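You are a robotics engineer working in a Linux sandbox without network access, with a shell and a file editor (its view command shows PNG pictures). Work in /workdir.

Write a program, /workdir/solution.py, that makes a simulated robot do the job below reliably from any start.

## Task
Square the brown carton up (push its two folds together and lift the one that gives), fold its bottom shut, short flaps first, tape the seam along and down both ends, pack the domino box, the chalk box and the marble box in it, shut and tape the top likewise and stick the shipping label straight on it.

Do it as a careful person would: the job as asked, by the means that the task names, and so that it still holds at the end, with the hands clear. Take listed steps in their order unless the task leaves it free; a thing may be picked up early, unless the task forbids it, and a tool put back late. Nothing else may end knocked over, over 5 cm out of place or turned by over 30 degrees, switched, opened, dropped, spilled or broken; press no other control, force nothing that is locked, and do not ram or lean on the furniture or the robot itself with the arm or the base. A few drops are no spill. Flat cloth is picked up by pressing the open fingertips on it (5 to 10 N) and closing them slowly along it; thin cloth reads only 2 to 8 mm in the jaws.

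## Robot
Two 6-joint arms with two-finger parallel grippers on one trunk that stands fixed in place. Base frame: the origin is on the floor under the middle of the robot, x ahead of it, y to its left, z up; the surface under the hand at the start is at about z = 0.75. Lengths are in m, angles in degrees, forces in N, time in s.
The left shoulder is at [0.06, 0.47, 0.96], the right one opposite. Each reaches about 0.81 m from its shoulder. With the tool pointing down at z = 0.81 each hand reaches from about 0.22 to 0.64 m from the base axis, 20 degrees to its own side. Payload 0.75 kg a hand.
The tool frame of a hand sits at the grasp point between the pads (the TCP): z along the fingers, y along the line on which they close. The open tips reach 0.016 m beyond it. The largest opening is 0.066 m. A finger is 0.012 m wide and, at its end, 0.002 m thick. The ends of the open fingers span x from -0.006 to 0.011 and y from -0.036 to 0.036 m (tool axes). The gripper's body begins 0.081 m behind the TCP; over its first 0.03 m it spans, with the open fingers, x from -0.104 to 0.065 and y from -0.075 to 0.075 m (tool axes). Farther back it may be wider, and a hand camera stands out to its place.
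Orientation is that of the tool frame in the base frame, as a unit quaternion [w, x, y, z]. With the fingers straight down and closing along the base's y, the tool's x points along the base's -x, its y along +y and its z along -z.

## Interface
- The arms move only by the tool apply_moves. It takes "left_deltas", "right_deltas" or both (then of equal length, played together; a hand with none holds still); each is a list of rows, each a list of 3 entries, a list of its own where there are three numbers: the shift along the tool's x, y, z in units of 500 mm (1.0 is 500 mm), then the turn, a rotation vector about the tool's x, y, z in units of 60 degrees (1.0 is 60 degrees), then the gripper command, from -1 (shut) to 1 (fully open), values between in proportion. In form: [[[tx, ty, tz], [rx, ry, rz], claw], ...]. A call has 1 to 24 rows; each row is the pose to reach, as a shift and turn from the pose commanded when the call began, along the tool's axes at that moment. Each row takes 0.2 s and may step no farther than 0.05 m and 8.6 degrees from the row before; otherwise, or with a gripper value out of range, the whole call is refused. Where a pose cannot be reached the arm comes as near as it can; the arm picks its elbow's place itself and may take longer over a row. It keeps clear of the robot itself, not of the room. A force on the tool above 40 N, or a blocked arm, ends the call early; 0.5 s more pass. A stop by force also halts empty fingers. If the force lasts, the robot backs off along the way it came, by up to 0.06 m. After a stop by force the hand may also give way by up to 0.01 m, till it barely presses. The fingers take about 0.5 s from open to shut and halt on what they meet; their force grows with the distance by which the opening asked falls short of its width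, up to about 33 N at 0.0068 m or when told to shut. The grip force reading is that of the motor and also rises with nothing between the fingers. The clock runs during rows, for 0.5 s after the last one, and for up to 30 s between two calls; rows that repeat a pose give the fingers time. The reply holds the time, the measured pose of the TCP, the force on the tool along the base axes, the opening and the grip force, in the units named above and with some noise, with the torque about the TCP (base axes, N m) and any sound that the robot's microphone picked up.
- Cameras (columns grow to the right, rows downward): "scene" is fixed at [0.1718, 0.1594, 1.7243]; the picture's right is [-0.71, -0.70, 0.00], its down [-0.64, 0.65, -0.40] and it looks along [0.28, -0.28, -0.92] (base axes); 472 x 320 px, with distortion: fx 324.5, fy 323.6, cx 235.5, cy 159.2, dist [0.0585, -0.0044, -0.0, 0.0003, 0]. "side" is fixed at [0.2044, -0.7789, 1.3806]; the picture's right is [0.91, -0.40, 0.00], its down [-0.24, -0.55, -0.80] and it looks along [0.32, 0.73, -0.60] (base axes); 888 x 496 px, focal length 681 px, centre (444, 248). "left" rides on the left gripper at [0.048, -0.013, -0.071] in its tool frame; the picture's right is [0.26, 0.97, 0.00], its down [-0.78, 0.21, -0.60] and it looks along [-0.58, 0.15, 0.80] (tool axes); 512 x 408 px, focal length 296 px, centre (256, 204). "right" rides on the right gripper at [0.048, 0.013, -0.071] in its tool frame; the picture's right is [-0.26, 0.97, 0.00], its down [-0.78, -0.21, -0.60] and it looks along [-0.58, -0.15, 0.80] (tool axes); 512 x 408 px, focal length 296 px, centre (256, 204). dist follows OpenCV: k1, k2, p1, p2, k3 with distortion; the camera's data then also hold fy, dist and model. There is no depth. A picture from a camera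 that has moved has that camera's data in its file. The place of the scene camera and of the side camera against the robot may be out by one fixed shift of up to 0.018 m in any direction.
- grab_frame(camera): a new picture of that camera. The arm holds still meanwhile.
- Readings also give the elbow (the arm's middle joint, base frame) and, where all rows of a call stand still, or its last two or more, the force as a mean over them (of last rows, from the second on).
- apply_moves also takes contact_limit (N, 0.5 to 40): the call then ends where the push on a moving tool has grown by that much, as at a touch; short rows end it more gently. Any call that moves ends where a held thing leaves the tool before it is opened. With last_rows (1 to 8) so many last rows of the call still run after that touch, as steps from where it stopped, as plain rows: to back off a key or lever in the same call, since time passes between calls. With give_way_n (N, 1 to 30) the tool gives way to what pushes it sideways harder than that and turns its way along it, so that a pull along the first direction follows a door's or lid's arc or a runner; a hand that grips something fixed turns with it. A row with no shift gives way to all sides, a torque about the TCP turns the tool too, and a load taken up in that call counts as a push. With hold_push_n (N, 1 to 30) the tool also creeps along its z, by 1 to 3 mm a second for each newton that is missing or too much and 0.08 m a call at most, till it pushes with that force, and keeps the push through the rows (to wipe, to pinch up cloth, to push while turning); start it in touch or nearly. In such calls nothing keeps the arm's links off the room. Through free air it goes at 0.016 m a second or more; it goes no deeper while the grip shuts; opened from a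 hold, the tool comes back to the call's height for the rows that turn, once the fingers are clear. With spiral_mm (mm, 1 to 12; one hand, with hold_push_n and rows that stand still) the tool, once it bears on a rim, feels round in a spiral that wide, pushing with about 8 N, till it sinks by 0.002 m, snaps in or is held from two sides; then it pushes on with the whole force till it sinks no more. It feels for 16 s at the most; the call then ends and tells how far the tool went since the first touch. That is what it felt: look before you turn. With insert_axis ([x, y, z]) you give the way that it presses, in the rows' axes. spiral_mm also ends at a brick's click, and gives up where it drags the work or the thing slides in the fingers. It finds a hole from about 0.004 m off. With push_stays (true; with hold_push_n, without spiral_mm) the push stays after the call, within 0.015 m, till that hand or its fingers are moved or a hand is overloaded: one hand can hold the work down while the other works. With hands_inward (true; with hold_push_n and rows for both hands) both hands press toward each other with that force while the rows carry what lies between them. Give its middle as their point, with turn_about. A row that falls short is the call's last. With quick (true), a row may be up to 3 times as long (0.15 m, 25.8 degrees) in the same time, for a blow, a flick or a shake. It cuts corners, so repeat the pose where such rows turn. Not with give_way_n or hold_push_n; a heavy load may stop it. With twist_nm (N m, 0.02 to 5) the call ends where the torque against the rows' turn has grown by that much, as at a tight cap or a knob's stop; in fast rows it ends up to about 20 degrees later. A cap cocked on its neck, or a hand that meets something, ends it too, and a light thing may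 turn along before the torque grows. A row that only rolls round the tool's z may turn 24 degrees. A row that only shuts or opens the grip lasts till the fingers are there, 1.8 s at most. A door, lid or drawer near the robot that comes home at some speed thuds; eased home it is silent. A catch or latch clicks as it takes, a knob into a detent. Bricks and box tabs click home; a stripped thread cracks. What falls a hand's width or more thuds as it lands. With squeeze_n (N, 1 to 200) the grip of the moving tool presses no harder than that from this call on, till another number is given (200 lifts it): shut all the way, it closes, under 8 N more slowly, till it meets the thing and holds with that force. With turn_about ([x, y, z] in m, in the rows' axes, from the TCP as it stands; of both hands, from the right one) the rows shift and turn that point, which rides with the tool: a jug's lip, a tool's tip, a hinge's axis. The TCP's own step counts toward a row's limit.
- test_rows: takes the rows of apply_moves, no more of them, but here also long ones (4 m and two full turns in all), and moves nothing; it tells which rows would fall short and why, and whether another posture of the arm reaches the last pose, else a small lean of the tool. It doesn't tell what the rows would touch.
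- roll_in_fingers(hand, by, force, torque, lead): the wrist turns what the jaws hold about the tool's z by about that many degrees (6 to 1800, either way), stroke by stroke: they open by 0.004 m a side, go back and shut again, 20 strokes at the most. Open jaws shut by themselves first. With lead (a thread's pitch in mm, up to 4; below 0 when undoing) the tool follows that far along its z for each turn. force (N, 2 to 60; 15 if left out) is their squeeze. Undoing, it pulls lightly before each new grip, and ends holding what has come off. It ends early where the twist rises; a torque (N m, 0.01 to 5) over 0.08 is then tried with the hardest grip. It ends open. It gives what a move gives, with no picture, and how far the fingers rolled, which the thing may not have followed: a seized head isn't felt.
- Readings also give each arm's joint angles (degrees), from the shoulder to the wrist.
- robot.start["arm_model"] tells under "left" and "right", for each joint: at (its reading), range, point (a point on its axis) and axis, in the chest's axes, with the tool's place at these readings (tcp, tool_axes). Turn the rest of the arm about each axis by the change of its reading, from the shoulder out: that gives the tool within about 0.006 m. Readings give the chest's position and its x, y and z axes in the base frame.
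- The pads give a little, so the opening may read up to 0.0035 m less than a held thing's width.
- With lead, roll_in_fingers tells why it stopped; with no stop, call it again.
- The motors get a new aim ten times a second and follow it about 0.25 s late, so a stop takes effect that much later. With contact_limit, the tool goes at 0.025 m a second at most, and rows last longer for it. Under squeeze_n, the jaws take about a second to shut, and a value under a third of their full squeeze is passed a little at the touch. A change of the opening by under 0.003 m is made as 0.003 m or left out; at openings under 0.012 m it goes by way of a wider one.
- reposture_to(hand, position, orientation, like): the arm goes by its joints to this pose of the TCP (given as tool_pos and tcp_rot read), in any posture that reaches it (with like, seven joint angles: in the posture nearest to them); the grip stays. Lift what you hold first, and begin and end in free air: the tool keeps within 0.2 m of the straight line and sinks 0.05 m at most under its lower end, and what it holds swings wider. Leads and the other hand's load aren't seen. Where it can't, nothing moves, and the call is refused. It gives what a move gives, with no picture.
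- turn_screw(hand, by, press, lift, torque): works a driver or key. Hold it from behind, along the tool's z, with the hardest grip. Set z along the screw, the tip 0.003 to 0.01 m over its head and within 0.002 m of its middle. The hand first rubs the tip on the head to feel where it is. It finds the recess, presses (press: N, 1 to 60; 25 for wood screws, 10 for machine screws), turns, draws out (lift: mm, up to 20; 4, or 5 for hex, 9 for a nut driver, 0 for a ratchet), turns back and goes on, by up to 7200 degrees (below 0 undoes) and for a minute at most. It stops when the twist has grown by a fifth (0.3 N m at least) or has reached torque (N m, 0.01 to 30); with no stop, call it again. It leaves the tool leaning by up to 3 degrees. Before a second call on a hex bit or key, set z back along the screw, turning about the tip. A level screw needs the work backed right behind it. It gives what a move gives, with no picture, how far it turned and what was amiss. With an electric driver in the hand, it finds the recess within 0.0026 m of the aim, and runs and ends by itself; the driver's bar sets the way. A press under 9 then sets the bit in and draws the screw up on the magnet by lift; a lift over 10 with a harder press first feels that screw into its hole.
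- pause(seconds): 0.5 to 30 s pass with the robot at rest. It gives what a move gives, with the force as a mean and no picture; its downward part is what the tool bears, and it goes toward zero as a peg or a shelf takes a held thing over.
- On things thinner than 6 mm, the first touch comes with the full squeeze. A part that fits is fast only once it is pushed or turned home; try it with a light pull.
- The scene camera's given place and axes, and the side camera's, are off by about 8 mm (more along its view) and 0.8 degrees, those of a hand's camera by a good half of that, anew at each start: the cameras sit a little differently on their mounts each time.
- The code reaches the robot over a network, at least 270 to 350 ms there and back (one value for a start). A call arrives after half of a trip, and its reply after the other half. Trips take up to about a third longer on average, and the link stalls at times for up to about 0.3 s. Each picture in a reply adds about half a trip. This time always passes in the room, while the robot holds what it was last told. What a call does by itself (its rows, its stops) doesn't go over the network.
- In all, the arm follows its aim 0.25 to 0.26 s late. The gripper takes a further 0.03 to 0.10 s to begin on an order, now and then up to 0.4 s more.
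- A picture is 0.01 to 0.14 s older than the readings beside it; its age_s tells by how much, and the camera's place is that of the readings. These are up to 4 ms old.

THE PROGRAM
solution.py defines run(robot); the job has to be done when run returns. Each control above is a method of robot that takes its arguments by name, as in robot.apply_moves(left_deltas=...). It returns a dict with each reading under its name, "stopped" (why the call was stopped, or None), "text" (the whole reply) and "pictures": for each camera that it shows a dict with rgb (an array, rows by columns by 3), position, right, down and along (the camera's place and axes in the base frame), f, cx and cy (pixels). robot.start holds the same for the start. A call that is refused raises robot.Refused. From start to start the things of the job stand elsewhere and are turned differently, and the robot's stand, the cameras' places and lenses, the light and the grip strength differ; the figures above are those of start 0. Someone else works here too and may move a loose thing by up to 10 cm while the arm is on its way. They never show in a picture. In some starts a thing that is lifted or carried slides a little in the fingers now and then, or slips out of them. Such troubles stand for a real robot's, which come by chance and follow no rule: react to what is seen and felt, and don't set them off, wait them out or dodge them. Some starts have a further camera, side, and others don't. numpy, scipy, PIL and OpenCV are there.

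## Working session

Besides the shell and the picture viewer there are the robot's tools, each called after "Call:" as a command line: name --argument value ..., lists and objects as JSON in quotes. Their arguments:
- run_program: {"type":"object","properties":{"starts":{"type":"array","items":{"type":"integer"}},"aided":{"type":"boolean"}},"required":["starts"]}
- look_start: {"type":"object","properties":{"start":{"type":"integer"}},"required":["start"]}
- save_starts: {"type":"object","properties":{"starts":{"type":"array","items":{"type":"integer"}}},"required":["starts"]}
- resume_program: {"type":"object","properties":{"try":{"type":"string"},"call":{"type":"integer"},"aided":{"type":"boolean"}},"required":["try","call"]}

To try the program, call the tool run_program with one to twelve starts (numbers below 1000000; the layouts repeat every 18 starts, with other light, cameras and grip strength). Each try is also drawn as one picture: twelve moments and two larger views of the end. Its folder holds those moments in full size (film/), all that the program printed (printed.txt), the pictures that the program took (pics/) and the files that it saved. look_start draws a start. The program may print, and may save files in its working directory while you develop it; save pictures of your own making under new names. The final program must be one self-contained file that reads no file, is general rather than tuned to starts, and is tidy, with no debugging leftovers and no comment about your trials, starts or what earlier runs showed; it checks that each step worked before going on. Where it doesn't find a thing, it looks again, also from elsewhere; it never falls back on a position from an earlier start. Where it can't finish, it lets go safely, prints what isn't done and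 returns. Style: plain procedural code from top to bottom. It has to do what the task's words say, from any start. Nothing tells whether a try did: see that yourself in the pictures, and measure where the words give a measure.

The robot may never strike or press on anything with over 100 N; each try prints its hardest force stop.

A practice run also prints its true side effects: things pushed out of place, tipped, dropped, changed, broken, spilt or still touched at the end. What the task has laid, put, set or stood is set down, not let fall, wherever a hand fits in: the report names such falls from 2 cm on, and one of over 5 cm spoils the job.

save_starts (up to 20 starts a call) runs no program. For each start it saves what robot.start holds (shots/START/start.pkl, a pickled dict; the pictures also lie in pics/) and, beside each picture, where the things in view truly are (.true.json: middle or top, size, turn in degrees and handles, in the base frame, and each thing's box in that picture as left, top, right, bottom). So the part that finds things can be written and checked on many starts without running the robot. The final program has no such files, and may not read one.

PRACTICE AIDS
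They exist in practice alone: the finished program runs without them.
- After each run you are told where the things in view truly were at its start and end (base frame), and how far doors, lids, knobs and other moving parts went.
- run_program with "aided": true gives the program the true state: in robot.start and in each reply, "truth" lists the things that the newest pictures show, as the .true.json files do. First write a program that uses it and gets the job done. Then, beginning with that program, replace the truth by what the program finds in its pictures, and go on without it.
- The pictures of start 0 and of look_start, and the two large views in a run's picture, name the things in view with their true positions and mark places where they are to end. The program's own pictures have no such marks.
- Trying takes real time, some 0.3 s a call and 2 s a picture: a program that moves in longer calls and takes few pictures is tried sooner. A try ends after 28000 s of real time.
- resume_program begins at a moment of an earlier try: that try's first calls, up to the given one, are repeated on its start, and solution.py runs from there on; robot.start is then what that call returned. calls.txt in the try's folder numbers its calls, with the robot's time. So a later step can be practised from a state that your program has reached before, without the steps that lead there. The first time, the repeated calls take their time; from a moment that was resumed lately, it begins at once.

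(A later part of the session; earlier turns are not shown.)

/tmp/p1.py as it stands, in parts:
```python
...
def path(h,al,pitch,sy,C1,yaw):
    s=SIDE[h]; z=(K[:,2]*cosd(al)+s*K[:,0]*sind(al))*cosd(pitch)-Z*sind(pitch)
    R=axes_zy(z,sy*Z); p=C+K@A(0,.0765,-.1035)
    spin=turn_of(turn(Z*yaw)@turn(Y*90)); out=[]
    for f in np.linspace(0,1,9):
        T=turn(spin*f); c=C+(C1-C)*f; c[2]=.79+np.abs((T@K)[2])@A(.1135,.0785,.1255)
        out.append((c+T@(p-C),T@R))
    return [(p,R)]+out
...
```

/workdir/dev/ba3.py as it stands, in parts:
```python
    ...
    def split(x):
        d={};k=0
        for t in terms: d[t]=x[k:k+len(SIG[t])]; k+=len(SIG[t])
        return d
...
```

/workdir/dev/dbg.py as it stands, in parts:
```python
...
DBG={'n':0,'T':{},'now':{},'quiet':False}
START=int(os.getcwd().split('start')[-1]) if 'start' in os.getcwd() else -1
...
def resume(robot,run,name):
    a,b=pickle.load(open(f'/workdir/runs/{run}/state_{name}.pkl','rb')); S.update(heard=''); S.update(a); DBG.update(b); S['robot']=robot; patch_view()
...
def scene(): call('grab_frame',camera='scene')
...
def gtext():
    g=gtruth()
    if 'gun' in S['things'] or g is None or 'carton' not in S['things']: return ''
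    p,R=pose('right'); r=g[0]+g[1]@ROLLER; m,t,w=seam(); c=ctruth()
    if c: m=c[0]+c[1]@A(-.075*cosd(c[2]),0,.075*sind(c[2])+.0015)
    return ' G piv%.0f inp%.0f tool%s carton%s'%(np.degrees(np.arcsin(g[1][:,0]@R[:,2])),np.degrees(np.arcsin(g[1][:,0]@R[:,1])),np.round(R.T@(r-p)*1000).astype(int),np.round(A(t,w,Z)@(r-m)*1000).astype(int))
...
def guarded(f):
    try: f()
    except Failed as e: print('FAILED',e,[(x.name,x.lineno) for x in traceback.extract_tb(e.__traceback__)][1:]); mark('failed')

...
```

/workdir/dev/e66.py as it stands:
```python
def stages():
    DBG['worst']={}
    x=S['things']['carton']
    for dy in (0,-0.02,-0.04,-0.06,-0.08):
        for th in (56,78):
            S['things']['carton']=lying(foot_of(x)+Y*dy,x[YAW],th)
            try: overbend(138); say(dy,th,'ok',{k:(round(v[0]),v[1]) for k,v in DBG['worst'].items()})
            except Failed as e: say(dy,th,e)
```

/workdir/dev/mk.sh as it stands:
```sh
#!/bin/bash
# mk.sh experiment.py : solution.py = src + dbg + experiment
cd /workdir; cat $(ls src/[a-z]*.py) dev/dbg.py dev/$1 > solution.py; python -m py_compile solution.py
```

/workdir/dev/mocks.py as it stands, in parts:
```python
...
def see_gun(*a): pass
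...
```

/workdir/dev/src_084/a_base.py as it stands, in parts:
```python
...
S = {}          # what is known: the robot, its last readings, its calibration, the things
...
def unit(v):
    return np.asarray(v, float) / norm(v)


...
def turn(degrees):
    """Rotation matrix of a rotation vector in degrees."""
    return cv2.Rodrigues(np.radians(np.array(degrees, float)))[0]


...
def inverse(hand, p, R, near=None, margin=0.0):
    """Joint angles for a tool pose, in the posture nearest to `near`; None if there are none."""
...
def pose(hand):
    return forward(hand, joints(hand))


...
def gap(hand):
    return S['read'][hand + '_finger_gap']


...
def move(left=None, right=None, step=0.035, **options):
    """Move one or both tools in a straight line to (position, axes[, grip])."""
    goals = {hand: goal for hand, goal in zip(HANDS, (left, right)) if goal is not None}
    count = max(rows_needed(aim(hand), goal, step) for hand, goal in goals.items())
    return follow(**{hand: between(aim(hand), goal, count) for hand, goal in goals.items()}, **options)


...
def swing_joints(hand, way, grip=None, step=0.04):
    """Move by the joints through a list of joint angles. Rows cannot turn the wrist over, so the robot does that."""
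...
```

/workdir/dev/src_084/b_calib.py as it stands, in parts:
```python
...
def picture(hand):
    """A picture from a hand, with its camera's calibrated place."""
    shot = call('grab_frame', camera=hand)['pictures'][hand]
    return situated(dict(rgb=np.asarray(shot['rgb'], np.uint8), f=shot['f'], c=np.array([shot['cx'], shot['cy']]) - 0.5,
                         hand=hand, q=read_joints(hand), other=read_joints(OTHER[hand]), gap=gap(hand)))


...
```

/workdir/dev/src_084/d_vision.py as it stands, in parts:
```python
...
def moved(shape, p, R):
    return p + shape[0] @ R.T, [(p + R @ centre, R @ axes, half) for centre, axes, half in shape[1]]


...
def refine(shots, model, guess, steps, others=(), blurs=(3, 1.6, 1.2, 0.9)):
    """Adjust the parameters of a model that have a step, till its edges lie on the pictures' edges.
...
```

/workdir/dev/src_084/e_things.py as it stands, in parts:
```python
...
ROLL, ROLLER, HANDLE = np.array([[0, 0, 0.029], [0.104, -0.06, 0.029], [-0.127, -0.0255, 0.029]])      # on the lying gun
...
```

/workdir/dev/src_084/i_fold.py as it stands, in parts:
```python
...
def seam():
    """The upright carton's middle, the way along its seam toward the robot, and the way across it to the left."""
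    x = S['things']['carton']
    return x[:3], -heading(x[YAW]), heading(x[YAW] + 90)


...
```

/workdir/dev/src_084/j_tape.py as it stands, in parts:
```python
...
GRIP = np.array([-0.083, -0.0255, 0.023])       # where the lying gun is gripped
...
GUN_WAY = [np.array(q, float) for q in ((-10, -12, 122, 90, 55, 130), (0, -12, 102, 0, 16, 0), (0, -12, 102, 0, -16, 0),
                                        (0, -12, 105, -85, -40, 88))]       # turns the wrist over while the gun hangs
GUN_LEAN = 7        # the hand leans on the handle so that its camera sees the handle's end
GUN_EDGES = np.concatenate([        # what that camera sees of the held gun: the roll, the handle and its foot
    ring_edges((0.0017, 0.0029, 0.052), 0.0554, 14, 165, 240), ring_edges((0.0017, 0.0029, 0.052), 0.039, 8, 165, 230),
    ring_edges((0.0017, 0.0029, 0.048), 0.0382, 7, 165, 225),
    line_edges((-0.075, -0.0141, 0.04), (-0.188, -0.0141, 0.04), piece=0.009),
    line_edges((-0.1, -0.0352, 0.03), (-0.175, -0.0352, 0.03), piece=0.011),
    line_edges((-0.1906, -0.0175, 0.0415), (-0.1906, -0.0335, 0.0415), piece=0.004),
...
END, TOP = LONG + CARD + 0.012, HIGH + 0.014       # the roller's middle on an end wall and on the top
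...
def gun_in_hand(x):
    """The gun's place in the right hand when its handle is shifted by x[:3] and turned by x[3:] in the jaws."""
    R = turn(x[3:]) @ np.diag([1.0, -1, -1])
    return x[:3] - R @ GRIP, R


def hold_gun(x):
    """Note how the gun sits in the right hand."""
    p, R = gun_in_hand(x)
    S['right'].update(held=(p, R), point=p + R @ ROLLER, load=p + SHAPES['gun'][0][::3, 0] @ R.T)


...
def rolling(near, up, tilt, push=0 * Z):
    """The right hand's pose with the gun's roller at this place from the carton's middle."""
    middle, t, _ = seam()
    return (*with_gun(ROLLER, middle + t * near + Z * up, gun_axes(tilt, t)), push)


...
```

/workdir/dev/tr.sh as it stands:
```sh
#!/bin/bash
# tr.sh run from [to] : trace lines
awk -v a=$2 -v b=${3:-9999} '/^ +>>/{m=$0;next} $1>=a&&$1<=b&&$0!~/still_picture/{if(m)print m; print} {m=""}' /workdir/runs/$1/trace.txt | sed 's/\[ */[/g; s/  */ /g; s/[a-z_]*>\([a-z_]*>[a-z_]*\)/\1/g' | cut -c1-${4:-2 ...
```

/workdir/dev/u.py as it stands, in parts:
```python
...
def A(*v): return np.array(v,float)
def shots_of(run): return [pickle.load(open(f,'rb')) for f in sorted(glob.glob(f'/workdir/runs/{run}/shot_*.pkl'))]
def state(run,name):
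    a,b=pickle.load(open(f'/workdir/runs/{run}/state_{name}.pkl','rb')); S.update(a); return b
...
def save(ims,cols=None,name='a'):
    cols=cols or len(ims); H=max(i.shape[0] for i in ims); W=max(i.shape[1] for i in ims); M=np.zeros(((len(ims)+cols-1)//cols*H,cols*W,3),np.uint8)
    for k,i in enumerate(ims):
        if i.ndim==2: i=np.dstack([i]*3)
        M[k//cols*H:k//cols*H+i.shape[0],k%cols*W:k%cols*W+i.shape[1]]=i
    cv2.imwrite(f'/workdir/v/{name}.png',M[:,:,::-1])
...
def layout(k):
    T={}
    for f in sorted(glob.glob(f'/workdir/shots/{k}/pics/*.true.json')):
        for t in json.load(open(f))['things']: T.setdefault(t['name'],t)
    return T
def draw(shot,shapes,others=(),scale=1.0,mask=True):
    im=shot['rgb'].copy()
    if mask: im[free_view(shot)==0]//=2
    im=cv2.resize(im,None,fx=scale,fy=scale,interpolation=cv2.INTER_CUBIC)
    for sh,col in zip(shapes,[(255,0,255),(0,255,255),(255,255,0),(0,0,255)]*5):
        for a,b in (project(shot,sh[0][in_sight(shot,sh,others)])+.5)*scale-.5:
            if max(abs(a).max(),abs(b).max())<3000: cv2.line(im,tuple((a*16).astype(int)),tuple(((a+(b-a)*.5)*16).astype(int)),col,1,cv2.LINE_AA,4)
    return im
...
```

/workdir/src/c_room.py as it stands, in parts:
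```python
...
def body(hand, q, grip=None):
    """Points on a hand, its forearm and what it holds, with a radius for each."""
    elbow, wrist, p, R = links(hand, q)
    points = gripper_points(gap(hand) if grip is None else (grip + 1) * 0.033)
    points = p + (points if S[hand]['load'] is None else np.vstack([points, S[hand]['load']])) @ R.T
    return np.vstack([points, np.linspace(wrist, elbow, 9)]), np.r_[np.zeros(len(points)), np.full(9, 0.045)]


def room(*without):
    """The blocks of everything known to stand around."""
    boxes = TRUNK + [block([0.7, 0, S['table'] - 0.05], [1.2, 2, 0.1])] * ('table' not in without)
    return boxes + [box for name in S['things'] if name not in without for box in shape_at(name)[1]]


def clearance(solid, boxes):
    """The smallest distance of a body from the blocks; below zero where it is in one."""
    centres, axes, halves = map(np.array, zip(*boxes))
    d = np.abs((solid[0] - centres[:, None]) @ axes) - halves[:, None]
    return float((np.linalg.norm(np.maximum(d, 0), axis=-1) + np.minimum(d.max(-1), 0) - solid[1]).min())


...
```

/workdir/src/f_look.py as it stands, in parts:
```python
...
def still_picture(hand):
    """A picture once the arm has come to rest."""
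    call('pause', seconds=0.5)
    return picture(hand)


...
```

```bash
cd /workdir; bash dev/tr.sh 087_start22 196 216 400 | sed 's/close_bottom>gclose_end>//; s/up\[.*rbo=[0-9]*//' | cut -c1-200; echo; sed -n '/turn_over/,$p' runs/087_start23/log.txt | cut -c1-170; cat runs/087_start23/printed.txt
```

```text
 > ['heard: rip'] [[69, 34, 71, -17, 31, 23], [10, 13, 103, -67, -62, 67]]
196 t=428 lay_tape R [537 -222 1128] e[3 -5 13] F[10 -1 1] g22.6 | C[373 -155 876] y-24.7  G piv-4 inp-5 tool[200 22 -21] carton[-119 5 58]
 > ['heard: rip'] [[69, 34, 71, -17, 31, 23], [11, 13, 105, -68, -61, 59]]
197 t=429 lay_tape R [527 -215 1105] e[4 -2 -11] F[9 -1 -5] g22.6 | C[373 -155 876] y-24.7  G piv-4 inp-5 tool[199 23 -21] carton[-126 -2 32]
 > ['heard: rip, rip, rip'] [[69, 34, 71, -17, 31, 23], [29, -7, 128, -54, -51, 22]]
198 t=434 lay_tape R [381 -151 1119] e[1 -1 -5] F[6 2 0] g26.7 | C[373 -155 876] y-24.7  G piv-4 inp-18 tool[198 -22 -19] carton[-97 1 64]
199 t=437 lay_tape>lift_off L [323 -61 1001] e[0 -1 1] F[3 -7 -2] g44.3 | C[373 -154 876] y-24.7  G piv-4 inp-18 tool[199 -21 -20] carton[-95 0 64]
200 t=440 lay_tapepress>approach>travel L [410 -88 984] e[-1 2 -3] F[-12 11 -3] g0.0 | C[373 -154 876] y-24.6  G piv-4 inp-18 tool[199 -21 -19] carton[-95 0 64]
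201 t=441 lay_tapepress>set_on L [410 -89 951] e[0 0 0] F[4 -4 6] g0.0 | C[373 -154 876] y-24.6  G piv-4 inp-18 tool[199 -21 -19] carton[-95 0 64]
202 t=442 lay_tapepress>set_on L [411 -90 951] e[0 -1 9] F[4 -3 8] g0.0 | C[373 -154 876] y-24.6  G piv-4 inp-17 tool[198 -20 -19] carton[-93 0 63]
203 t=444 lay_tapepress>set_on L [411 -90 951] e[0 -1 8] F[2 -4 25] g0.0 | C[373 -154 876] y-24.6  G piv-4 inp-18 tool[199 -21 -19] carton[-94 -1 64]
 > ['heard: rip, snap'] [[47, 50, 46, 47, 62, -73], [0, -12, 102, 0, -16, 0]]
204 t=448 g>put_gun_back R [549 -472 1321] e[1 -2 0] F[1 -1 -9] g21.7 | C[373 -154 876] y-24.6  G piv-5 inp1 tool[194 34 -29] carton[-297 -179 250]
205 t=450 gput_gun_back>reposture | C[373 -154 876] y-24.6  G piv-5 inp0 tool[201 34 -26] carton[-199 -221 143]
206 t=455 g>put_gun_back R [484 -395 1102] e[16 -19 -22] F[6 -1 -2] g21.7 | C[373 -154 876] y-24.6  G piv-1 inp0 tool[187 28 -12] carton[-252 -121 399]
207 t=458 g>put_gun_back R [470 -376 1128] e[1 0 4] F[6 0 -4] g21.7 | C[373 -154 876] y-24.6  G piv-2 inp0 tool[186 35 -16] carton[-339 -223 330]
208 t=460 g>put_gun_back R [466 -554 1010] e[1 1 2] F[-5 5 -3] g21.7 | C[373 -154 876] y-24.6  G piv1 inp1 tool[181 42 -4] carton[-405 -304 41]
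209 t=462 g>put_gun_back R [484 -561 897] e[0 0 3] F[-5 4 -1] g21.7 | C[373 -154 876] y-24.6  G piv1 inp0 tool[182 43 -4] carton[-406 -304 -99]
210 t=467 g>put_gun_back R [442 -572 793] e[2 1 0] F[6 -1 -5] g21.7 | C[373 -154 876] y-24.6  G piv-2 inp0 tool[177 34 -5] carton[-393 -278 -93]
211 t=468 gput_gun_back>set_grip R [442 -573 794] e[2 0 2] F[4 -2 -3] g49.6 | C[373 -154 876] y-24.6  G piv-4 inp-2 tool[178 28 -4] carton[-392 -277 -92]
212 t=470 g>put_gun_back R [449 -571 892] e[0 0 0] F[-1 0 -3] g49.6 | C[373 -154 876] y-24.6 
213 t=472 let_go>lift_off L [411 -88 1000] e[1 1 -3] F[-11 12 -4] g0.0 | C[373 -155 876] y-24.7 
214 t=476 park>travel L [280 366 1007] e[2 -2 0] F[4 -3 0] g0.0 | C[373 -155 876] y-24.6 
215 t=478 let_go>lift_off R [449 -571 952] e[1 1 0] F[0 -1 -5] g49.6 | C[373 -155 876] y-24.6 
216 t=484 park>travel R [279 -368 1007] e[1 1 1] F[5 1 2] g49.6 | C[373 -155 876] y-24.6 

301 turn_over [ 411 -272  804] [ 4  0  0 89  3 -4  1 -1] C[ 419 -274  802] y3.4 up[ 0 90  0] th89 babo=90 fbo=90 rbo=90
313 see_carton [ 410 -272  805] [  3   0   0  89   3  -4 -28 -32] C[ 419 -276  802] y2.8 up[ 0 90  0] th89 babo=90 bat=-28 fbo=90 ft=-32 rbo=90
324 set_box ('left', 'domino box')
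FAILED Failed('the domino box was not found') [('fill', 2192), ('pack', 2061), ('stow', 2035), ('pick_box', 1988), ('reach_for', 1173), ('still_there', 1154), ('find', 1077)] 361
Not done: packing the boxes; shutting and taping the top; sticking the label on. Reason: the domino box was not found.
```

```bash
cd /workdir
grep -E "see_gun|start_tape" runs/087_start22/log.txt | cut -c1-120; cat runs/087_start25/marks.txt | head -8; cat runs/087_start24/marks.txt | head -8
cat dev/full.py > dev/e66.py; cat >> dev/e66.py <<'E'
def tq():
    p,R=pose('right'); return R.T@np.array(S['read']['right_torque'])
def part():
    t=seam()[1]
    swing_joints('right', [inverse('right', *rolling(-END - 0.025, 0.13, 10)[:2], near=GUN_WAY[-1])])
    see_gun(); still_picture('left'); scene()
    move(right=rolling(-END - 0.025, 0.075, 14), step=0.02, hold=1); still_picture('left'); picture('right')
    for tilt,f in ((14,8),(14,12),(14,16),(14,22),(35,10),(45,10)):
        try:
            move(right=rolling(-END - 0.02, 0.06, tilt), step=0.02, hold=1)
            see_gun(); still_picture('left')
            move(right=rolling(-END - 0.014, -0.005, tilt), step=0.02, hold=2); t0=tq()
            S['heard']=''
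            move(right=rolling(-END, -0.005, tilt, t * f), step=0.003, hold=3)
            print(tilt,f,'press',np.round(tq()-t0,2),gap('right'),S['heard'],gtext())
            move(right=rolling(-END, 0.03, tilt, t * f), step=0.006,hold=1)
            print('    roll',np.round(tq()-t0,2),gap('right'),S['heard'],gtext())
            if 'rip' in S['heard']: break
            move(right=rolling(-END - 0.02, 0.03, tilt), step=0.006)
        except Failed as e: print(tilt,f,e)
def run(robot):
    resume(robot,'087_start%d'%START,'take_gun1'); DBG['quiet']=True; guarded(part)
E
bash dev/mk.sh e66.py
```

```text
191 see_gun [183.2  34.5 -14.4] piv -5.0  G piv-5 inp-0 tool[191  36 -24] carton[-157   15  126]
194 start_tape True  G piv-3 inp-6 tool[201  18 -19] carton[-127    4   32]
survey1 38 t 56 cpu 21
square_up1 115 t 265 cpu 38
stand_carton1 134 t 308 cpu 41
stand_on_flaps1 134 t 308 cpu 41
fold_short_flaps1 143 t 336 cpu 42
fold_long_flaps1 177 t 410 cpu 43
take_gun1 209 t 483 cpu 46
put_gun_back1 238 t 551 cpu 49
survey1 38 t 52 cpu 19
square_up1 100 t 226 cpu 36
stand_carton1 118 t 264 cpu 39
stand_on_flaps1 118 t 264 cpu 39
fold_short_flaps1 127 t 288 cpu 39
fold_long_flaps1 158 t 355 cpu 40
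take_gun1 174 t 400 cpu 41
put_gun_back1 203 t 464 cpu 44
```

Call:
resume_program --try "087_start25" --call 209 --aided true

```text
start 25: the program ran to its end; ended at 543 s after 36 calls; force stops 0; side effects: parcel back bottom is still touched; parcel front bottom is still touched; parcel gun is still touched; picture: runs/088_start25/film.png
truly, at the start (base frame, m): brown carton middle [0.47, -0.075, 0.752], turned -90.0 degrees; domino box middle [0.349, 0.155, 0.773], turned -93.0 degrees; brown carton inside top [0.425, -0.075, 0.828], turned -90.0 degrees; chalk box middle [0.439, 0.13, 0.77], turned -86.0 degrees; marble box middle [0.444, 0.24, 0.778], turned -82.0 degrees; shipping label middle [0.564, 0.155, 0.831], turned -90.0 degrees; black packing board middle [0.464, 0.19, 0.753], turned -90.0 degrees; brown carton left bottom flap middle [0.385, -0.04, 0.758], turned to 0.0 degrees (shut 90.0, open 0.0); brown carton front bottom flap middle [0.381, -0.075, 0.752], turned to 0.0 degrees (shut 90.0, open 0.0); label feeder middle [0.59, 0.155, 0.793], turned -90.0 degrees; brown carton left wall middle [0.47, -0.04, 0.758], turned to 2.0 degrees (shut 90.0, open 0.0); brown carton back bottom flap middle [0.381, -0.225, 0.761], turned to 0.0 degrees (shut 90.0, open 0.0); brown carton back wall middle [0.47, -0.225, 0.761], turned to 178.0 degrees (shut 90.0, open 0.0); brown carton left top flap middle [0.555, -0.04, 0.758], turned to 0.0 degrees (shut 90.0, open 0.0); brown carton front top flap middle [0.559, -0.075, 0.752], turned to 0.0 degrees (shut 90.0, open 0.0); brown carton back top flap middle [0.559, -0.225, 0.761], turned to 0.0 degrees (shut 90.0, open 0.0)
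truly, at the end (base frame, m): brown carton middle [0.351, -0.23, 0.876], turned -23.0 degrees; domino box middle [0.349, 0.155, 0.773], turned -93.0 degrees; brown carton inside top [0.381, -0.16, 0.921], turned -23.0 degrees; chalk box middle [0.439, 0.13, 0.77], turned -86.0 degrees; marble box middle [0.444, 0.24, 0.778], turned -82.0 degrees; shipping label middle [0.564, 0.155, 0.831], turned -90.0 degrees; brown carton left bottom flap middle [0.314, -0.133, 0.923], turned to 90.0 degrees (shut 90.0, open 0.0); brown carton left wall middle [0.279, -0.117, 0.876], turned to 88.6 degrees (shut 90.0, open 0.0); red tape gun middle [0.573, -0.234, 1.022], turned 162.0 degrees; brown carton back bottom flap middle [0.399, -0.125, 0.927], turned to 90.3 degrees (shut 90.0, open 0.0); brown carton front bottom flap middle [0.366, -0.195, 0.927], turned to 90.3 degrees (shut 90.0, open 0.0); brown carton back wall middle [0.414, -0.09, 0.876], turned to 91.5 degrees (shut 90.0, open 0.0); brown carton right bottom flap middle [0.451, -0.188, 0.923], turned to 90.0 degrees (shut 90.0, open 0.0); brown carton left top flap middle [0.279, -0.117, 0.791], turned to 0.0 degrees (shut 90.0, open 0.0); brown carton back top flap middle [0.413, -0.091, 0.788], turned to 0.8 degrees (shut 90.0, open 0.0); brown carton front top flap middle [0.351, -0.23, 0.788], turned to 1.3 degrees (shut 90.0, open 0.0)
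truly, parts that move: brown carton left bottom flap turns from 90 (shut) to 0 (open) degrees: 0 at the start, 0 to 110.7 on the way, 90 at the end; brown carton front bottom flap turns from 90 (shut) to 0 (open) degrees: 0 at the start, -1.5 to 90.3 on the way, 90.3 at the end; brown carton left wall turns from 90 (shut) to 0 (open) degrees: 2 at the start, 2 to 135 on the way, 88.6 at the end; brown carton back bottom flap turns from 90 (shut) to 0 (open) degrees: 0 at the start, -1.6 to 90.3 on the way, 90.3 at the end; brown carton back wall turns from 90 (shut) to 0 (open) degrees: 178 at the start, 45 to 178 on the way, 91.5 at the end; brown carton left top flap turns from 90 (shut) to 0 (open) degrees: 0 at the start, 0 to 0 on the way, 0 at the end; brown carton front top flap turns from 90 (shut) to 0 (open) degrees: 0 at the start, -0.1 to 5.6 on the way, 1.3 at the end; brown carton back top flap turns from 90 (shut) to 0 (open) degrees: 0 at the start, -3.2 to 2.4 on the way, 0.8 at the end
14 8 press [-0.01  0.03 -0.64] 0.0224   G piv-1 inp-4 tool[189  22 -11] carton[-125   -2   -7]
    roll [-0.19 -0.07 -0.45] 0.0227   G piv-0 inp-6 tool[190  15  -7] carton[-127   -2   23]
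14 12 press [-0.05  0.19 -0.81] 0.0238   G piv2 inp-10 tool[194   4  -1] carton[-125    0  -10]
    roll [-0.08  0.13 -0.78] 0.0241   G piv1 inp-11 tool[194  -2  -2] carton[-126   -4   20]
14 16 press [ 0.14 -0.   -0.85] 0.0255   G piv4 inp-15 tool[199 -17   7] carton[-127   -2  -16]
    roll [-0.07  0.04 -0.79] 0.0259 heard: rip  G piv4 inp-17 tool[198 -22   8] carton[-128   -3   17]
```

```bash
cd /workdir; cat > dev/q2.py <<'E'
exec(open('/workdir/dev/u.py').read())
sh=shots_of('088_start25'); print([(s['n'],s['hand']) for s in sh])
save([s['rgb'] for s in sh[:6]],3)
E
python dev/q2.py
```

```text
[(212, 'right'), (214, 'left'), (218, 'left'), (219, 'right'), (222, 'right'), (224, 'left'), (231, 'right'), (233, 'left'), (240, 'right'), (242, 'left')]
```

View /workdir/v/a.png

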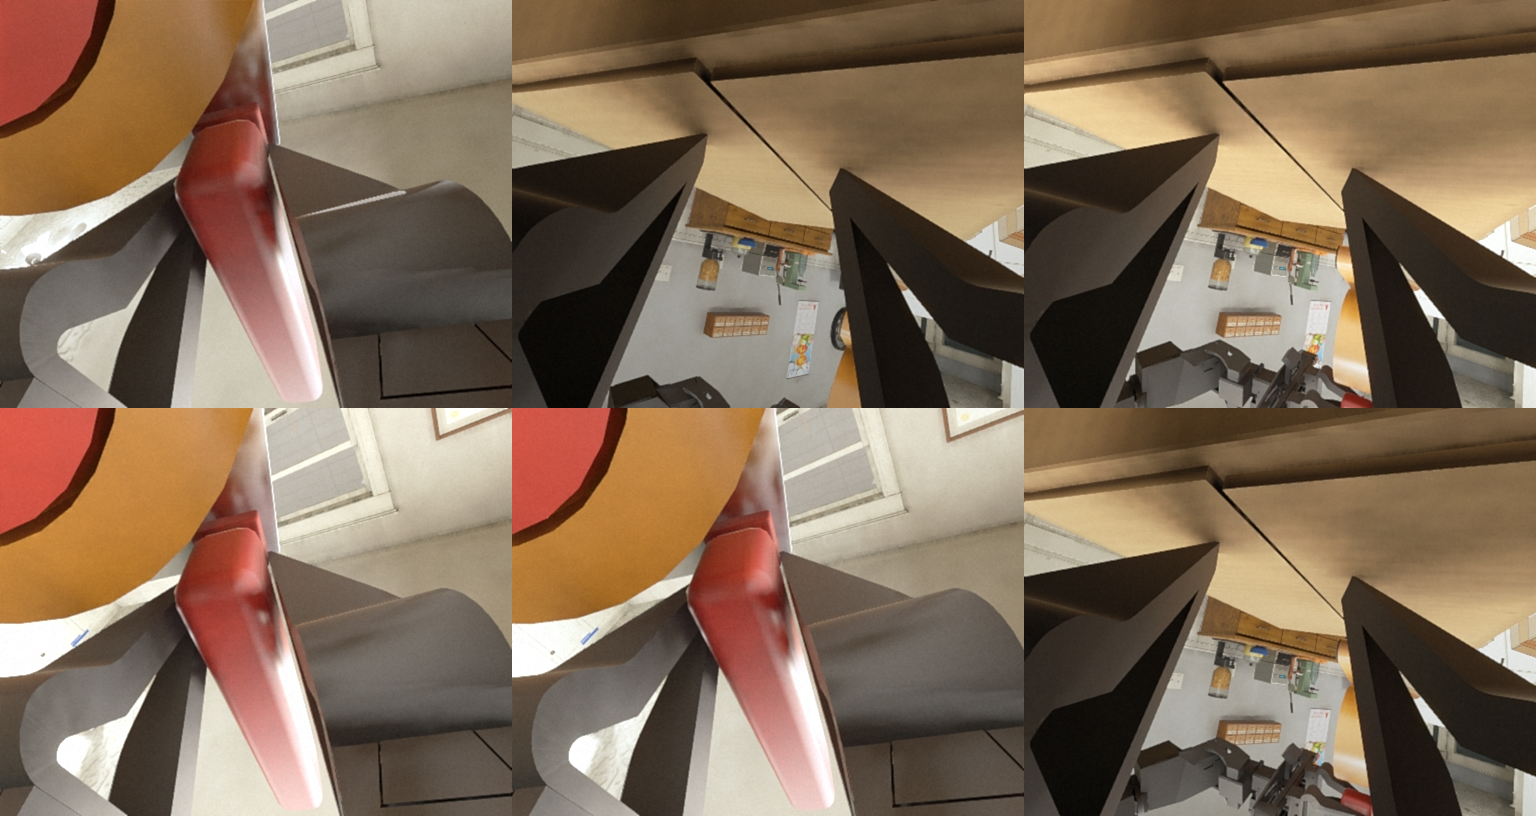

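```bash
cd /workdir; cat > dev/q3.py <<'E'
exec(open('/workdir/dev/u.py').read())
for run in ('087_start25','087_start23','086_start1','086_start0'):
  b=state(run,'take_gun1'); print(run,S['things']['carton'][:4],S['things']['stand'][:2])
  for lean in (7,30,40):
    hold_gun(np.r_[0,0,0,0,lean,0])
    out=[]
    for near,up,tilt in ((-END-.02,-.005,14),(-END-.02,-.005,35),(-END-.02,-.005,50),(-END-.02,-.005,60),(-END-.02,.06,50),(0,TOP,-30),(END,TOP,-56),(END,-.008,-54),(END,-.008,-70),(END,-.008,-24)):
        T=rolling(near,up,tilt); s=''
        for bend in (1,-1):
            q=inverse('right',*T[:2],near=A(0,0,0,0,900*bend,0))
            if q is not None and q[4]*bend>0: s+=' %s c%.0f'%(np.round(q).astype(int),1000*clearance(body('right',q,-.3),room('carton')))
        print('  ',lean,np.round(near,3),tilt,s)
E
python dev/q3.py | head -64
```

```text
087_start25 [  0.39    -0.1605   0.8779 -22.3683] [ 0.6905 -0.1482]
   7 -0.146 14  [   6   32   91  113   69 -115] c111 [  6  32  91 -67 -69  65] c111
   7 -0.146 35  [  3  43  78 111  68 -91] c101 [  3  43  78 -69 -68  89] c101
   7 -0.146 50  [  2  51  70 110  67 -76] c75 [  2  51  70 -70 -67 104] c75
   7 -0.146 60  [  2  56  66 110  67 -66] c33 [  2  56  66 -70 -67 114] c33
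   7 -0.146 50  [  2  44  69 107  65 -68] c109 [  2  44  69 -73 -65 112] c109
   7 0 -30  [ 36 -10 133 -47 -52   8] c179
   7 0.126 -56  [ 81 -10 143  11 -47 -64] c19
   7 0.126 -54  [ 80   4 147   8 -65 -58] c26
   7 0.126 -70  [ 87  13 146  14 -72 -75] c-13
   7 0.126 -24  [ 61  -6 146 -12 -58 -17] c73
   30 -0.146 14  [ 10  40  93 -42 -85  50] c111
   30 -0.146 35  [   8   46   87  142   76 -111] c101 [  8  46  87 -38 -76  69] c101
   30 -0.146 50  [  8  50  83 144  70 -99] c75 [  8  50  83 -36 -70  81] c75
   30 -0.146 60  [  8  53  81 144  66 -91] c33 [  8  53  81 -36 -66  89] c33
   30 -0.146 50  [  8  42  84 142  64 -94] c110 [  8  42  84 -38 -64  86] c110
   30 0 -30  [ 32   6 130 -45 -86  -1] c179
   30 0.126 -56  [ 66   1 142 -28 -73 -43] c19
   30 0.126 -54  [ 65  16 144 -26 -89 -49] c26
   30 0.126 -70  [ 70  20 143 -26 -85 -65] c-13
   30 0.126 -24  [ 54  14 142 -24 -95 -17] c72
   40 -0.146 14  [ 12  44  91 -33 -92  47] c111
   40 -0.146 35  [ 11  48  87 -26 -82  64] c96
   40 -0.146 50  [ 11  51  85 -22 -74  74] c75
   40 -0.146 60  [ 11  53  84 -21 -68  81] c33
   40 -0.146 50  [ 11  43  87 -23 -68  77] c110
   40 0 -30  [ 32  14 126 -45 -98  -3] c178
   40 0.126 -56  [ 61   7 138 -39 -84 -40] c19
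   40 0.126 -54  [ 60  22 139 142  97 132] c26 [ 60  22 139 -38 -97 -48] c26
   40 0.126 -70  [ 64  24 139 139  90 117] c-13 [ 64  24 139 -41 -90 -63] c-13
   40 0.126 -24  [ 53  21 137 152 108 162] c49
087_start23 [  0.4043  -0.1557   0.8775 -23.3909] [ 0.7472 -0.315 ]
   7 -0.146 14  [   6   33   88  114   68 -114] c109 [  6  33  88 -66 -68  66] c109
   7 -0.146 35  [  4  44  75 112  67 -90] c107 [  4  44  75 -68 -67  90] c107
   7 -0.146 50  [  2  52  67 110  66 -74] c86 [  2  52  67 -70 -66 106] c86
   7 -0.146 60  [  2  57  62 110  65 -64] c67 [  2  57  62 -70 -65 116] c67
   7 -0.146 50  [  2  46  65 107  63 -67] c143 [  2  46  65 -73 -63 113] c143
   7 0 -30  [ 36  -7 131 -46 -51   7] c177
   7 0.126 -56  [ 79  -8 141   9 -47 -62] c36
   7 0.126 -54  [ 78   5 145   6 -64 -57] c42
   7 0.126 -70  [ 85  14 144  12 -71 -75] c1
   7 0.126 -24  [ 59  -3 143 -12 -57 -16] c87
   30 -0.146 14  [ 10  41  90 -41 -83  51] c109
   30 -0.146 35  [   8   47   83  143   75 -111] c107 [  8  47  83 -37 -75  69] c107
   30 -0.146 50  [  8  52  80 144  68 -98] c86 [  8  52  80 -36 -68  82] c86
   30 -0.146 60  [  8  54  78 145  64 -90] c67 [  8  54  78 -35 -64  90] c67
   30 -0.146 50  [  8  44  81 142  63 -94] c143 [  8  44  81 -38 -63  86] c143
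   30 0 -30  [ 32   8 127 -44 -85  -1] c177
   30 0.126 -56  [ 64   3 139 -29 -73 -42] c36
   30 0.126 -54  [ 63  18 141 -27 -88 -48] c42
   30 0.126 -70  [ 68  22 141 -27 -84 -64] c1
   30 0.126 -24  [ 53  15 139 -24 -94 -16] c73
   40 -0.146 14  [ 13  46  88 -32 -91  48] c109
   40 -0.146 35  [ 12  50  83 -25 -80  64] c93
   40 -0.146 50  [ 11  53  81 -22 -72  74] c79
   40 -0.146 60  [ 11  55  80 -20 -66  81] c67
   40 -0.146 50  [ 11  44  83 -23 -66  77] c143
   40 0 -30  [ 32  15 123 -45 -97  -3] c177
   40 0.126 -56  [ 59   9 135 -39 -84 -39] c36
   40 0.126 -54  [ 59  23 136 141  96 133] c42 [ 59  23 136 -39 -96 -47] c42
   40 0.126 -70  [ 62  25 136 138  89 118] c1 [ 62  25 136 -42 -89 -62] c1
   40 0.126 -24  [ 52  23 134 152 106 163] c56
086_start1 [  0.4019  -0.1645   0.872  -22.0474] [ 0.5878 -0.1652]
   7 -0.146 14  [   5   34   87  112   69 -113] c38 [  5  34  87 -68 -69  67] c38
```

```bash
cd /workdir; cat > dev/q4.py <<'E'
exec(open('/workdir/dev/u.py').read())
def held(lean,sense):
    R=turn(Z*(0 if sense>0 else 180))@turn(Y*lean)@np.diag([1.0,-1,-1]); return -R@GRIP,R
for run in ('087_start25',):
  b=state(run,'take_gun1'); print(run,S['things']['carton'][:4],S['things']['stand'][:2])
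  for lean,sense in product((-20,-35),(1,-1)):
    p,R=held(lean,sense); S['right'].update(held=(p,R),load=None)
    print('lean',lean,'sense',sense)
    for near,up,tilt in ((-END-.02,.13,10),(-END-.02,-.005,14),(-END-.02,-.005,35),(0,TOP,-30),(.06,TOP,-45),(END,TOP,-56),(END,-.008,-54),(END,-.008,-24)):
        T=rolling(near,up,tilt); s=''
        for bend in (1,-1):
            q=inverse('right',*T[:2],near=A(0,0,0,0,900*bend,0))
            if q is not None and q[4]*bend>0: s+=' %s c%.0f'%(np.round(q).astype(int),1000*clearance(body('right',q,-.3),room('carton')))
        print('  ',np.round(near,3),tilt,s)
for k in range(18):
    g=layout(k)['red tape gun']; print(k,np.round(g['centre'],3),g.get('yaw'),end='; ')
E
python dev/q4.py
```

```text
087_start25 [  0.39    -0.1605   0.8779 -22.3683] [ 0.6905 -0.1482]
lean -20 sense 1
   -0.146 10  [  7  23  59  65  69 -62] c274 [   7   23   59 -115  -69  118] c274
   -0.146 14  [  6  29  77  76  63 -84] c190 [   6   29   77 -104  -63   96] c190
   -0.146 35  [  2  48  53  76  75 -60] c112 [   2   48   53 -104  -75  120] c112
   0 -30  [ 46 -19 125 -99 -11  64] c226
   0.06 -45  [  75  -20  132 -109   22   69] c102 [  75  -20  132   71  -22 -111] c102
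   0.126 -56  [  97  -10  131 -104   47   64] c20 [  97  -10  131   76  -47 -116] c20
   0.126 -54  [  96   -2  137 -117   51   85] c22 [ 96  -2 137  63 -51 -95] c22
   0.126 -24  [ 70 -17 137  44 -15 -65] c127
lean -20 sense -1
   -0.146 10  [  7  23  59  65  69 118] c274 [   7   23   59 -115  -69  -62] c274
   -0.146 14  [ 6 29 77 76 63 96] c190 [   6   29   77 -104  -63  -84] c190
   -0.146 35  [  2  48  53  76  75 120] c112 [   2   48   53 -104  -75  -60] c112
   0 -30  [ 46 -19 125  81  11  64] c230
   0.06 -45  [ 75 -20 132  71 -22  69] c125
   0.126 -56  [  97  -10  131 -104   47 -116] c30 [ 97 -10 131  76 -47  64] c30
   0.126 -54  [  96   -2  137 -117   51  -95] c35 [ 96  -2 137  63 -51  85] c35
   0.126 -24  [ 70 -17 137  44 -15 115] c127
lean -35 sense 1
   -0.146 10  [  9  34  32  49  85 -44] c283
   -0.146 14  [  8  32  63  56  70 -66] c194 [   8   32   63 -124  -70  114] c194
   -0.146 35 
   0 -30  [ 53 -18 116 -11  22 -23] c209
   0.06 -45  [ 81 -16 123 -72  38  36] c79
   0.126 -56  [101  -5 120 -82  59  47] c-8 [ 101   -5  120   98  -59 -133] c-8
   0.126 -54  [100   1 127 -90  56  64] c-3 [ 100    1  127   90  -56 -116] c-3
   0.126 -24  [ 74 -16 127 -57  23  38] c117
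lean -35 sense -1
   -0.146 10  [  9  34  32  49  85 136] c283 [   9   34   32 -131  -85  -44] c283
   -0.146 14  [  8  32  63  56  70 114] c194 [   8   32   63 -124  -70  -66] c194
   -0.146 35 
   0 -30  [ 53 -18 116 -11  22 157] c217 [ 53 -18 116 169 -22 -23] c217
   0.06 -45  [  81  -16  123  -72   38 -144] c111 [ 81 -16 123 108 -38  36] c111
   0.126 -56  [ 101   -5  120  -82   59 -133] c14 [101  -5 120  98 -59  47] c14
   0.126 -54  [ 100    1  127  -90   56 -116] c18 [100   1 127  90 -56  64] c18
   0.126 -24  [  74  -16  127  -57   23 -142] c117 [ 74 -16 127 123 -23  38] c117Traceback (most recent call last):
  File "/workdir/dev/q4.py", line 16, in <module>
    g=layout(k)['red tape gun']; print(k,np.round(g['centre'],3),g.get('yaw'),end='; ')
      ~~~~~~~~~^^^^^^^^^^^^^^^^
KeyError: 'red tape gun'
```

```bash
cd /workdir
cat > dev/q5.py <<'E'
exec(open('/workdir/dev/u.py').read())
import re
def gtruth(s):
    g=s['truth'].get('red tape gun')
    if not g: return None
    p,R=s['tool']; d=unit(np.array(g['centre'])-g['handles'][0]); z=unit(R[:,2]-d*(d@R[:,2])); a=turn(z*10.3)@d; b=np.cross(-z,a)
    G=np.column_stack([a,b,-z]); r=np.array(g['centre'])+a*.037+b*.009+z*.029+G@ROLLER
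    return np.degrees(np.arcsin(a@R[:,2])),np.degrees(np.arcsin(a@R[:,1])),R.T@(r-p)*1000
out=[]
for d in sorted(glob.glob('runs/08[4-9]_*')):
    if not os.path.exists(d+'/log.txt'): continue
    for l in open(d+'/log.txt'):
        if ' see_gun ' in l:
            n=int(l.split()[0]); s=pickle.load(open(f'{d}/shot_{n:03d}.pkl','rb')); t=gtruth(s)
            if t: s.pop('free',None); out.append(dict(s,masks=[],run=d[5:],t=t,truth=None,old=l.split(' G ')[0].split('see_gun')[1]))
pickle.dump(out,open('dev/gunshots.pkl','wb')); print(len(out))
for s in out: print(s['run'],s['n'],np.round(s['t'][0]),np.round(s['t'][2]),s['old'])
E
python dev/q5.py
```

```text
44
084_start17 180 -4.0 [182.  28. -17.]  [183.   34.5 -17.4] piv -4.1 
084_start17 250 -5.0 [182.  27. -18.]  [183.   34.5 -17.3] piv -4.1 
084_start17 540 -5.0 [183.  28. -17.]  [183.5  34.5 -15.7] piv -4.1 
084_start9 177 -1.0 [188.  34.  -6.]  [184.3  34.5  -1.7] piv -0.4 
084_start9 496 -2.0 [188.  34.  -9.]  [183.7  34.5  -5.3] piv -1.5 
086_start0 189 -5.0 [181.  38.  -8.]  [182.2  34.5 -20.1] piv -5.3 
086_start0 491 -6.0 [183.  36. -10.]  [182.3  34.5 -15.6] piv -4.5 
086_start1 157 -2.0 [183.  37.  -4.]  [183.5  34.5  -8.9] piv -2.1 
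086_start1 471 -2.0 [183.  36.  -4.]  [183.7  34.5 -18.5] piv -5.5 
086_start3 180 -4.0 [188.  35.  -8.]  [183.9  34.5 -12.8] piv -4.0 
086_start3 468 -5.0 [188.  34. -10.]  [183.6  34.5 -13.3] piv -4.7 
087_start20 194 -6.0 [186.  39. -24.]  [181.6  34.5 -18. ] piv -5.5 
087_start20 515 -6.0 [187.  39. -25.]  [182.2  34.5 -20.2] piv -5.7 
087_start20 590 -5.0 [190.  38. -21.]  [185.2  34.5 -14.3] piv -4.4 
087_start22 191 -5.0 [191.  36. -24.]  [183.2  34.5 -14.4] piv -5.0 
087_start23 212 -6.0 [188.  21. -26.]  [184.6  34.5 -20.6] piv -5.2 
087_start24 177 14.0 [188.  36.  24.]  [193.7  34.5   7.2] piv 3.6 
087_start24 183 14.0 [193.  38.  24.]  [192.1  34.5   1. ] piv -0.1 
087_start24 189 12.0 [197.  26.  17.]  [191.1  34.5 -32.1] piv -5.5 
087_start24 230 11.0 [186.  38.  16.]  [183.7  34.5  -8.1] piv -1.7 
087_start24 236 11.0 [190.  39.  16.]  [186.8  34.5   8.6] piv 0.3 
087_start24 242 10.0 [195.  37.  13.]  [190.3  34.5 -15.8] piv -1.4 
087_start24 283 16.0 [186.  39.  31.]  [195.3  34.5  -5.4] piv -0.3 
087_start24 289 15.0 [194.  37.  29.]  [197.3  34.5  16.1] piv 3.9 
087_start24 295 16.0 [198.  40.  30.]  [201.4  34.5   6.7] piv 5.4 
087_start24 336 14.0 [187.  38.  27.]  [194.2  34.5  -0.8] piv 0.7 
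087_start24 342 14.0 [192.  41.  25.]  [190.9  34.5   6.9] piv 0.6 
087_start24 348 13.0 [196.  38.  24.]  [194.4  34.5 -23.8] piv -2.9 
087_start25 212 -1.0 [186.  33. -11.]  [183.5  34.5  -3.2] piv -0.5 
087_start25 218 2.0 [189.  32.  -1.]  [187.   34.5  12.3] piv 3.2 
087_start25 224 4.0 [192.  32.   4.]  [187.6  34.5   6.5] piv 5.4 
087_start25 264 -0.0 [188.  35.  -8.]  [184.8  34.5  -1.6] piv 0.1 
087_start25 270 2.0 [191.  31.  -1.]  [187.7  34.5   5.4] piv -0.9 
087_start25 276 2.0 [193.  31.   0.]  [190.2  34.5  -1.3] piv 2.9 
087_start25 323 -4.0 [185.  35.  -8.]  [183.4  34.5 -10. ] piv -4.8 
087_start25 329 -4.0 [189.  32.  -8.]  [186.6  34.5  -1.1] piv -4.6 
087_start25 335 -4.0 [191.  31.  -8.]  [186.   34.5  -3.6] piv -1.1 
087_start25 377 9.0 [188.  32.  21.]  [191.4  34.5  -1.5] piv -0.8 
087_start25 383 9.0 [191.  32.  20.]  [191.2  34.5  15.6] piv 2.0 
087_start25 389 9.0 [193.  32.  19.]  [189.6  34.5  20. ] piv 10.5 
088_start25 212 -1.0 [186.  36. -10.]  [183.4  34.5  -3.1] piv -0.5 
088_start25 222 -1.0 [187.  33. -10.]  [183.4  34.5  -3. ] piv -0.5 
088_start25 231 1.0 [188.  32.  -3.]  [186.8  34.5   4.3] piv 3.2 
088_start25 240 5.0 [192.  34.   8.]  [190.4  34.5  14.8] piv 5.3 
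```

```bash
cd /workdir; cat > dev/q6.py <<'E'
exec(open('/workdir/dev/u.py').read())
import time
G=pickle.load(open('dev/gunshots.pkl','rb'))
ims=[]
for i,shot in enumerate(G):
    p,R=shot['tool']
    def model(x):
        at, axes = gun_in_hand(x); return moved((GUN_EDGES, []), p + R @ at, R @ axes)
    t0=time.time()
    fits = [refine([shot], model, (slide, -0.0005, deep, -1.5, GUN_LEAN - swung, 0), (0.0004, 0.0001, 0.0003, 0.2, 0.3, 0.15),
                   blurs=(4, 2.5, 1.6, 1)) for slide, deep, swung in product((-0.001, 0.006, 0.014), (-0.002, 0.001), (0, 4, 8,12,16,20,24))]
    x,m,tot=max(fits,key=lambda f:f[2])
    print(shot['run'],shot['n'],'true %.0f %.0f'%(shot['t'][0],shot['t'][2][0]),'fit %.1f'%-x[4],np.round(x[:3]*1000,1),np.round(x[[3,5]],1),'%.2f %.0f'%(m,tot),'%.1fs'%(time.time()-t0))
    if i in (0,8,14,16,23,31): ims.append(draw(shot,[model(x)],mask=False))
save(ims,3)
E
python dev/q6.py
```

```text
084_start17 180 true -4 182 fit -4.1 [-3.1  0.6 -1.9] [-1.3 -0.3] 2.32 119 2.4s
084_start17 250 true -5 182 fit -4.1 [-3.1  0.5 -1.8] [-1.  -0.3] 2.32 119 2.3s
084_start17 540 true -5 183 fit -4.1 [-2.5  0.5 -0.5] [-0.6 -0.4] 2.40 123 2.3s
084_start9 177 true -1 188 fit -0.5 [-2.4  0.9  1.3] [-2.4  0.1] 2.26 117 2.3s
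084_start9 496 true -2 188 fit -1.5 [-3.   0.4  1.7] [-2.3  0. ] 2.30 124 2.4s
086_start0 189 true -5 181 fit -5.3 [-3.4  0.9 -0.9] [-1.8  0.4] 2.14 74 2.2s
086_start0 491 true -6 183 fit -5.5 [-1.7  0.9 -1.4] [-1.6  0.2] 2.14 70 2.2s
086_start1 157 true -2 183 fit -0.1 [-3.8  1.9 -1.8] [-0.9 -0.4] 2.22 104 2.2s
086_start1 471 true -2 183 fit -1.2 [-3.6  1.5 -2.2] [-1.  -0.2] 2.21 103 2.3s
086_start3 180 true -4 188 fit -4.2 [-2.3  0.9  1.7] [-1.7 -0.3] 2.10 98 2.2s
086_start3 468 true -5 188 fit -4.8 [-2.4  0.5  3.6] [-0.9 -0.3] 2.32 113 2.2s
087_start20 194 true -6 186 fit -5.5 [-4.   0.2  1.8] [-1.3  0.1] 2.30 120 2.3s
087_start20 515 true -6 187 fit -5.6 [-3.3  0.1  0.3] [-1.1  0.1] 2.41 123 2.4s
087_start20 590 true -5 190 fit -4.3 [-0.6 -0.3  2.4] [ 0.5 -0.1] 2.41 122 2.3s
087_start22 191 true -5 191 fit -5.0 [-2.6  0.6  3.8] [-2.1 -0.1] 2.12 96 2.1s
087_start23 212 true -6 188 fit -5.1 [-1.2  0.4 -1.8] [-1.8 -0.5] 2.06 100 2.2s
087_start24 177 true 14 188 fit 12.9 [ 3.7 -1.9  0.7] [-1.9  0.3] 2.38 57 2.2s
087_start24 183 true 14 193 fit -0.7 [ 5.1 -0.7 -4.9] [-1.5  4.8] 2.35 61 2.2s
087_start24 189 true 12 197 fit -5.4 [ 5.4 -2.4 -4.4] [-2.3  4.2] 2.27 68 2.2s
087_start24 230 true 11 186 fit 11.8 [-0.5 -0.3 -1. ] [-1.1 -0.7] 2.53 66 2.3s
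087_start24 236 true 11 190 fit 0.2 [-0.3 -1.2  1.6] [-0.8  3.7] 2.13 68 2.2s
087_start24 242 true 10 195 fit -1.4 [ 3.5 -1.1 -1.1] [-1.2  3.2] 2.39 69 2.2s
087_start24 283 true 16 186 fit 8.7 [ 4.8 -1.5  0.8] [-1.6  2. ] 2.30 60 2.2s
087_start24 289 true 15 194 fit 4.0 [10.3 -0.5 -2.4] [-1.7  3.2] 2.38 55 2.2s
087_start24 295 true 16 198 fit 5.1 [14.5 -0.4 -2.3] [-1.6  3.3] 2.37 52 2.1s
087_start24 336 true 14 187 fit 6.2 [ 4.8 -1.5  1.1] [-1.7  2.1] 2.28 62 2.1s
087_start24 342 true 14 192 fit 0.5 [ 3.9 -0.8 -1.4] [-1.3  4. ] 2.22 64 2.1s
087_start24 348 true 13 196 fit -2.6 [ 7.9 -0.1 -4.2] [-0.9  4.7] 2.45 63 2.2s
087_start25 212 true -1 186 fit -0.4 [-3.5  1.8  0.5] [-1.6 -1.1] 2.05 107 2.5s
087_start25 218 true 2 189 fit 3.2 [-0.   2.5 -4. ] [-0.4 -1. ] 2.44 100 2.2s
087_start25 224 true 4 192 fit 5.5 [ 0.8  1.7 -1.3] [-2.4 -0.4] 2.25 88 2.0s
087_start25 264 true -0 188 fit 1.5 [-2.2  2.  -0.7] [-0.8 -1.3] 2.20 98 2.0s
087_start25 270 true 2 191 fit 6.3 [-0.5  1.9 -2.7] [-0.4 -1.8] 2.45 93 1.9s
087_start25 276 true 2 193 fit 2.7 [ 3.2  1.8 -0.7] [-1.6 -1.4] 2.17 82 2.0s
087_start25 323 true -4 185 fit -1.0 [-5.   1.2  9.7] [-1.8 -1. ] 2.30 124 1.9s
087_start25 329 true -4 189 fit -1.2 [-2.7  1.2 10. ] [-1.4 -1.1] 2.31 120 1.9s
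087_start25 335 true -4 191 fit -4.6 [2.5 1.6 7.6] [-1.1 -0.1] 2.38 113 1.9s
087_start25 377 true 9 188 fit -0.8 [ 4.5 -1.9  3.1] [-2.5  2.8] 2.05 84 1.9s
087_start25 383 true 9 191 fit 11.2 [ 2.9  2.  -3.4] [ 1.  -2.1] 2.25 77 1.9s
087_start25 389 true 9 193 fit 10.4 [ 4.6  1.7 -4. ] [-0.6 -0.6] 2.36 73 1.9s
088_start25 212 true -1 186 fit -0.5 [-3.5  1.9  0.4] [-1.8 -1. ] 2.05 107 2.2s
088_start25 222 true -1 187 fit -0.5 [-3.6  1.8  0.7] [-1.7 -1.2] 2.01 104 2.2s
088_start25 231 true 1 188 fit 3.3 [-0.2  2.6 -4.1] [-0.8 -1. ] 2.43 100 2.1s
088_start25 240 true 5 192 fit 5.2 [ 3.7  1.8 -0.4] [-1.  -1.6] 2.11 82 2.2s
```

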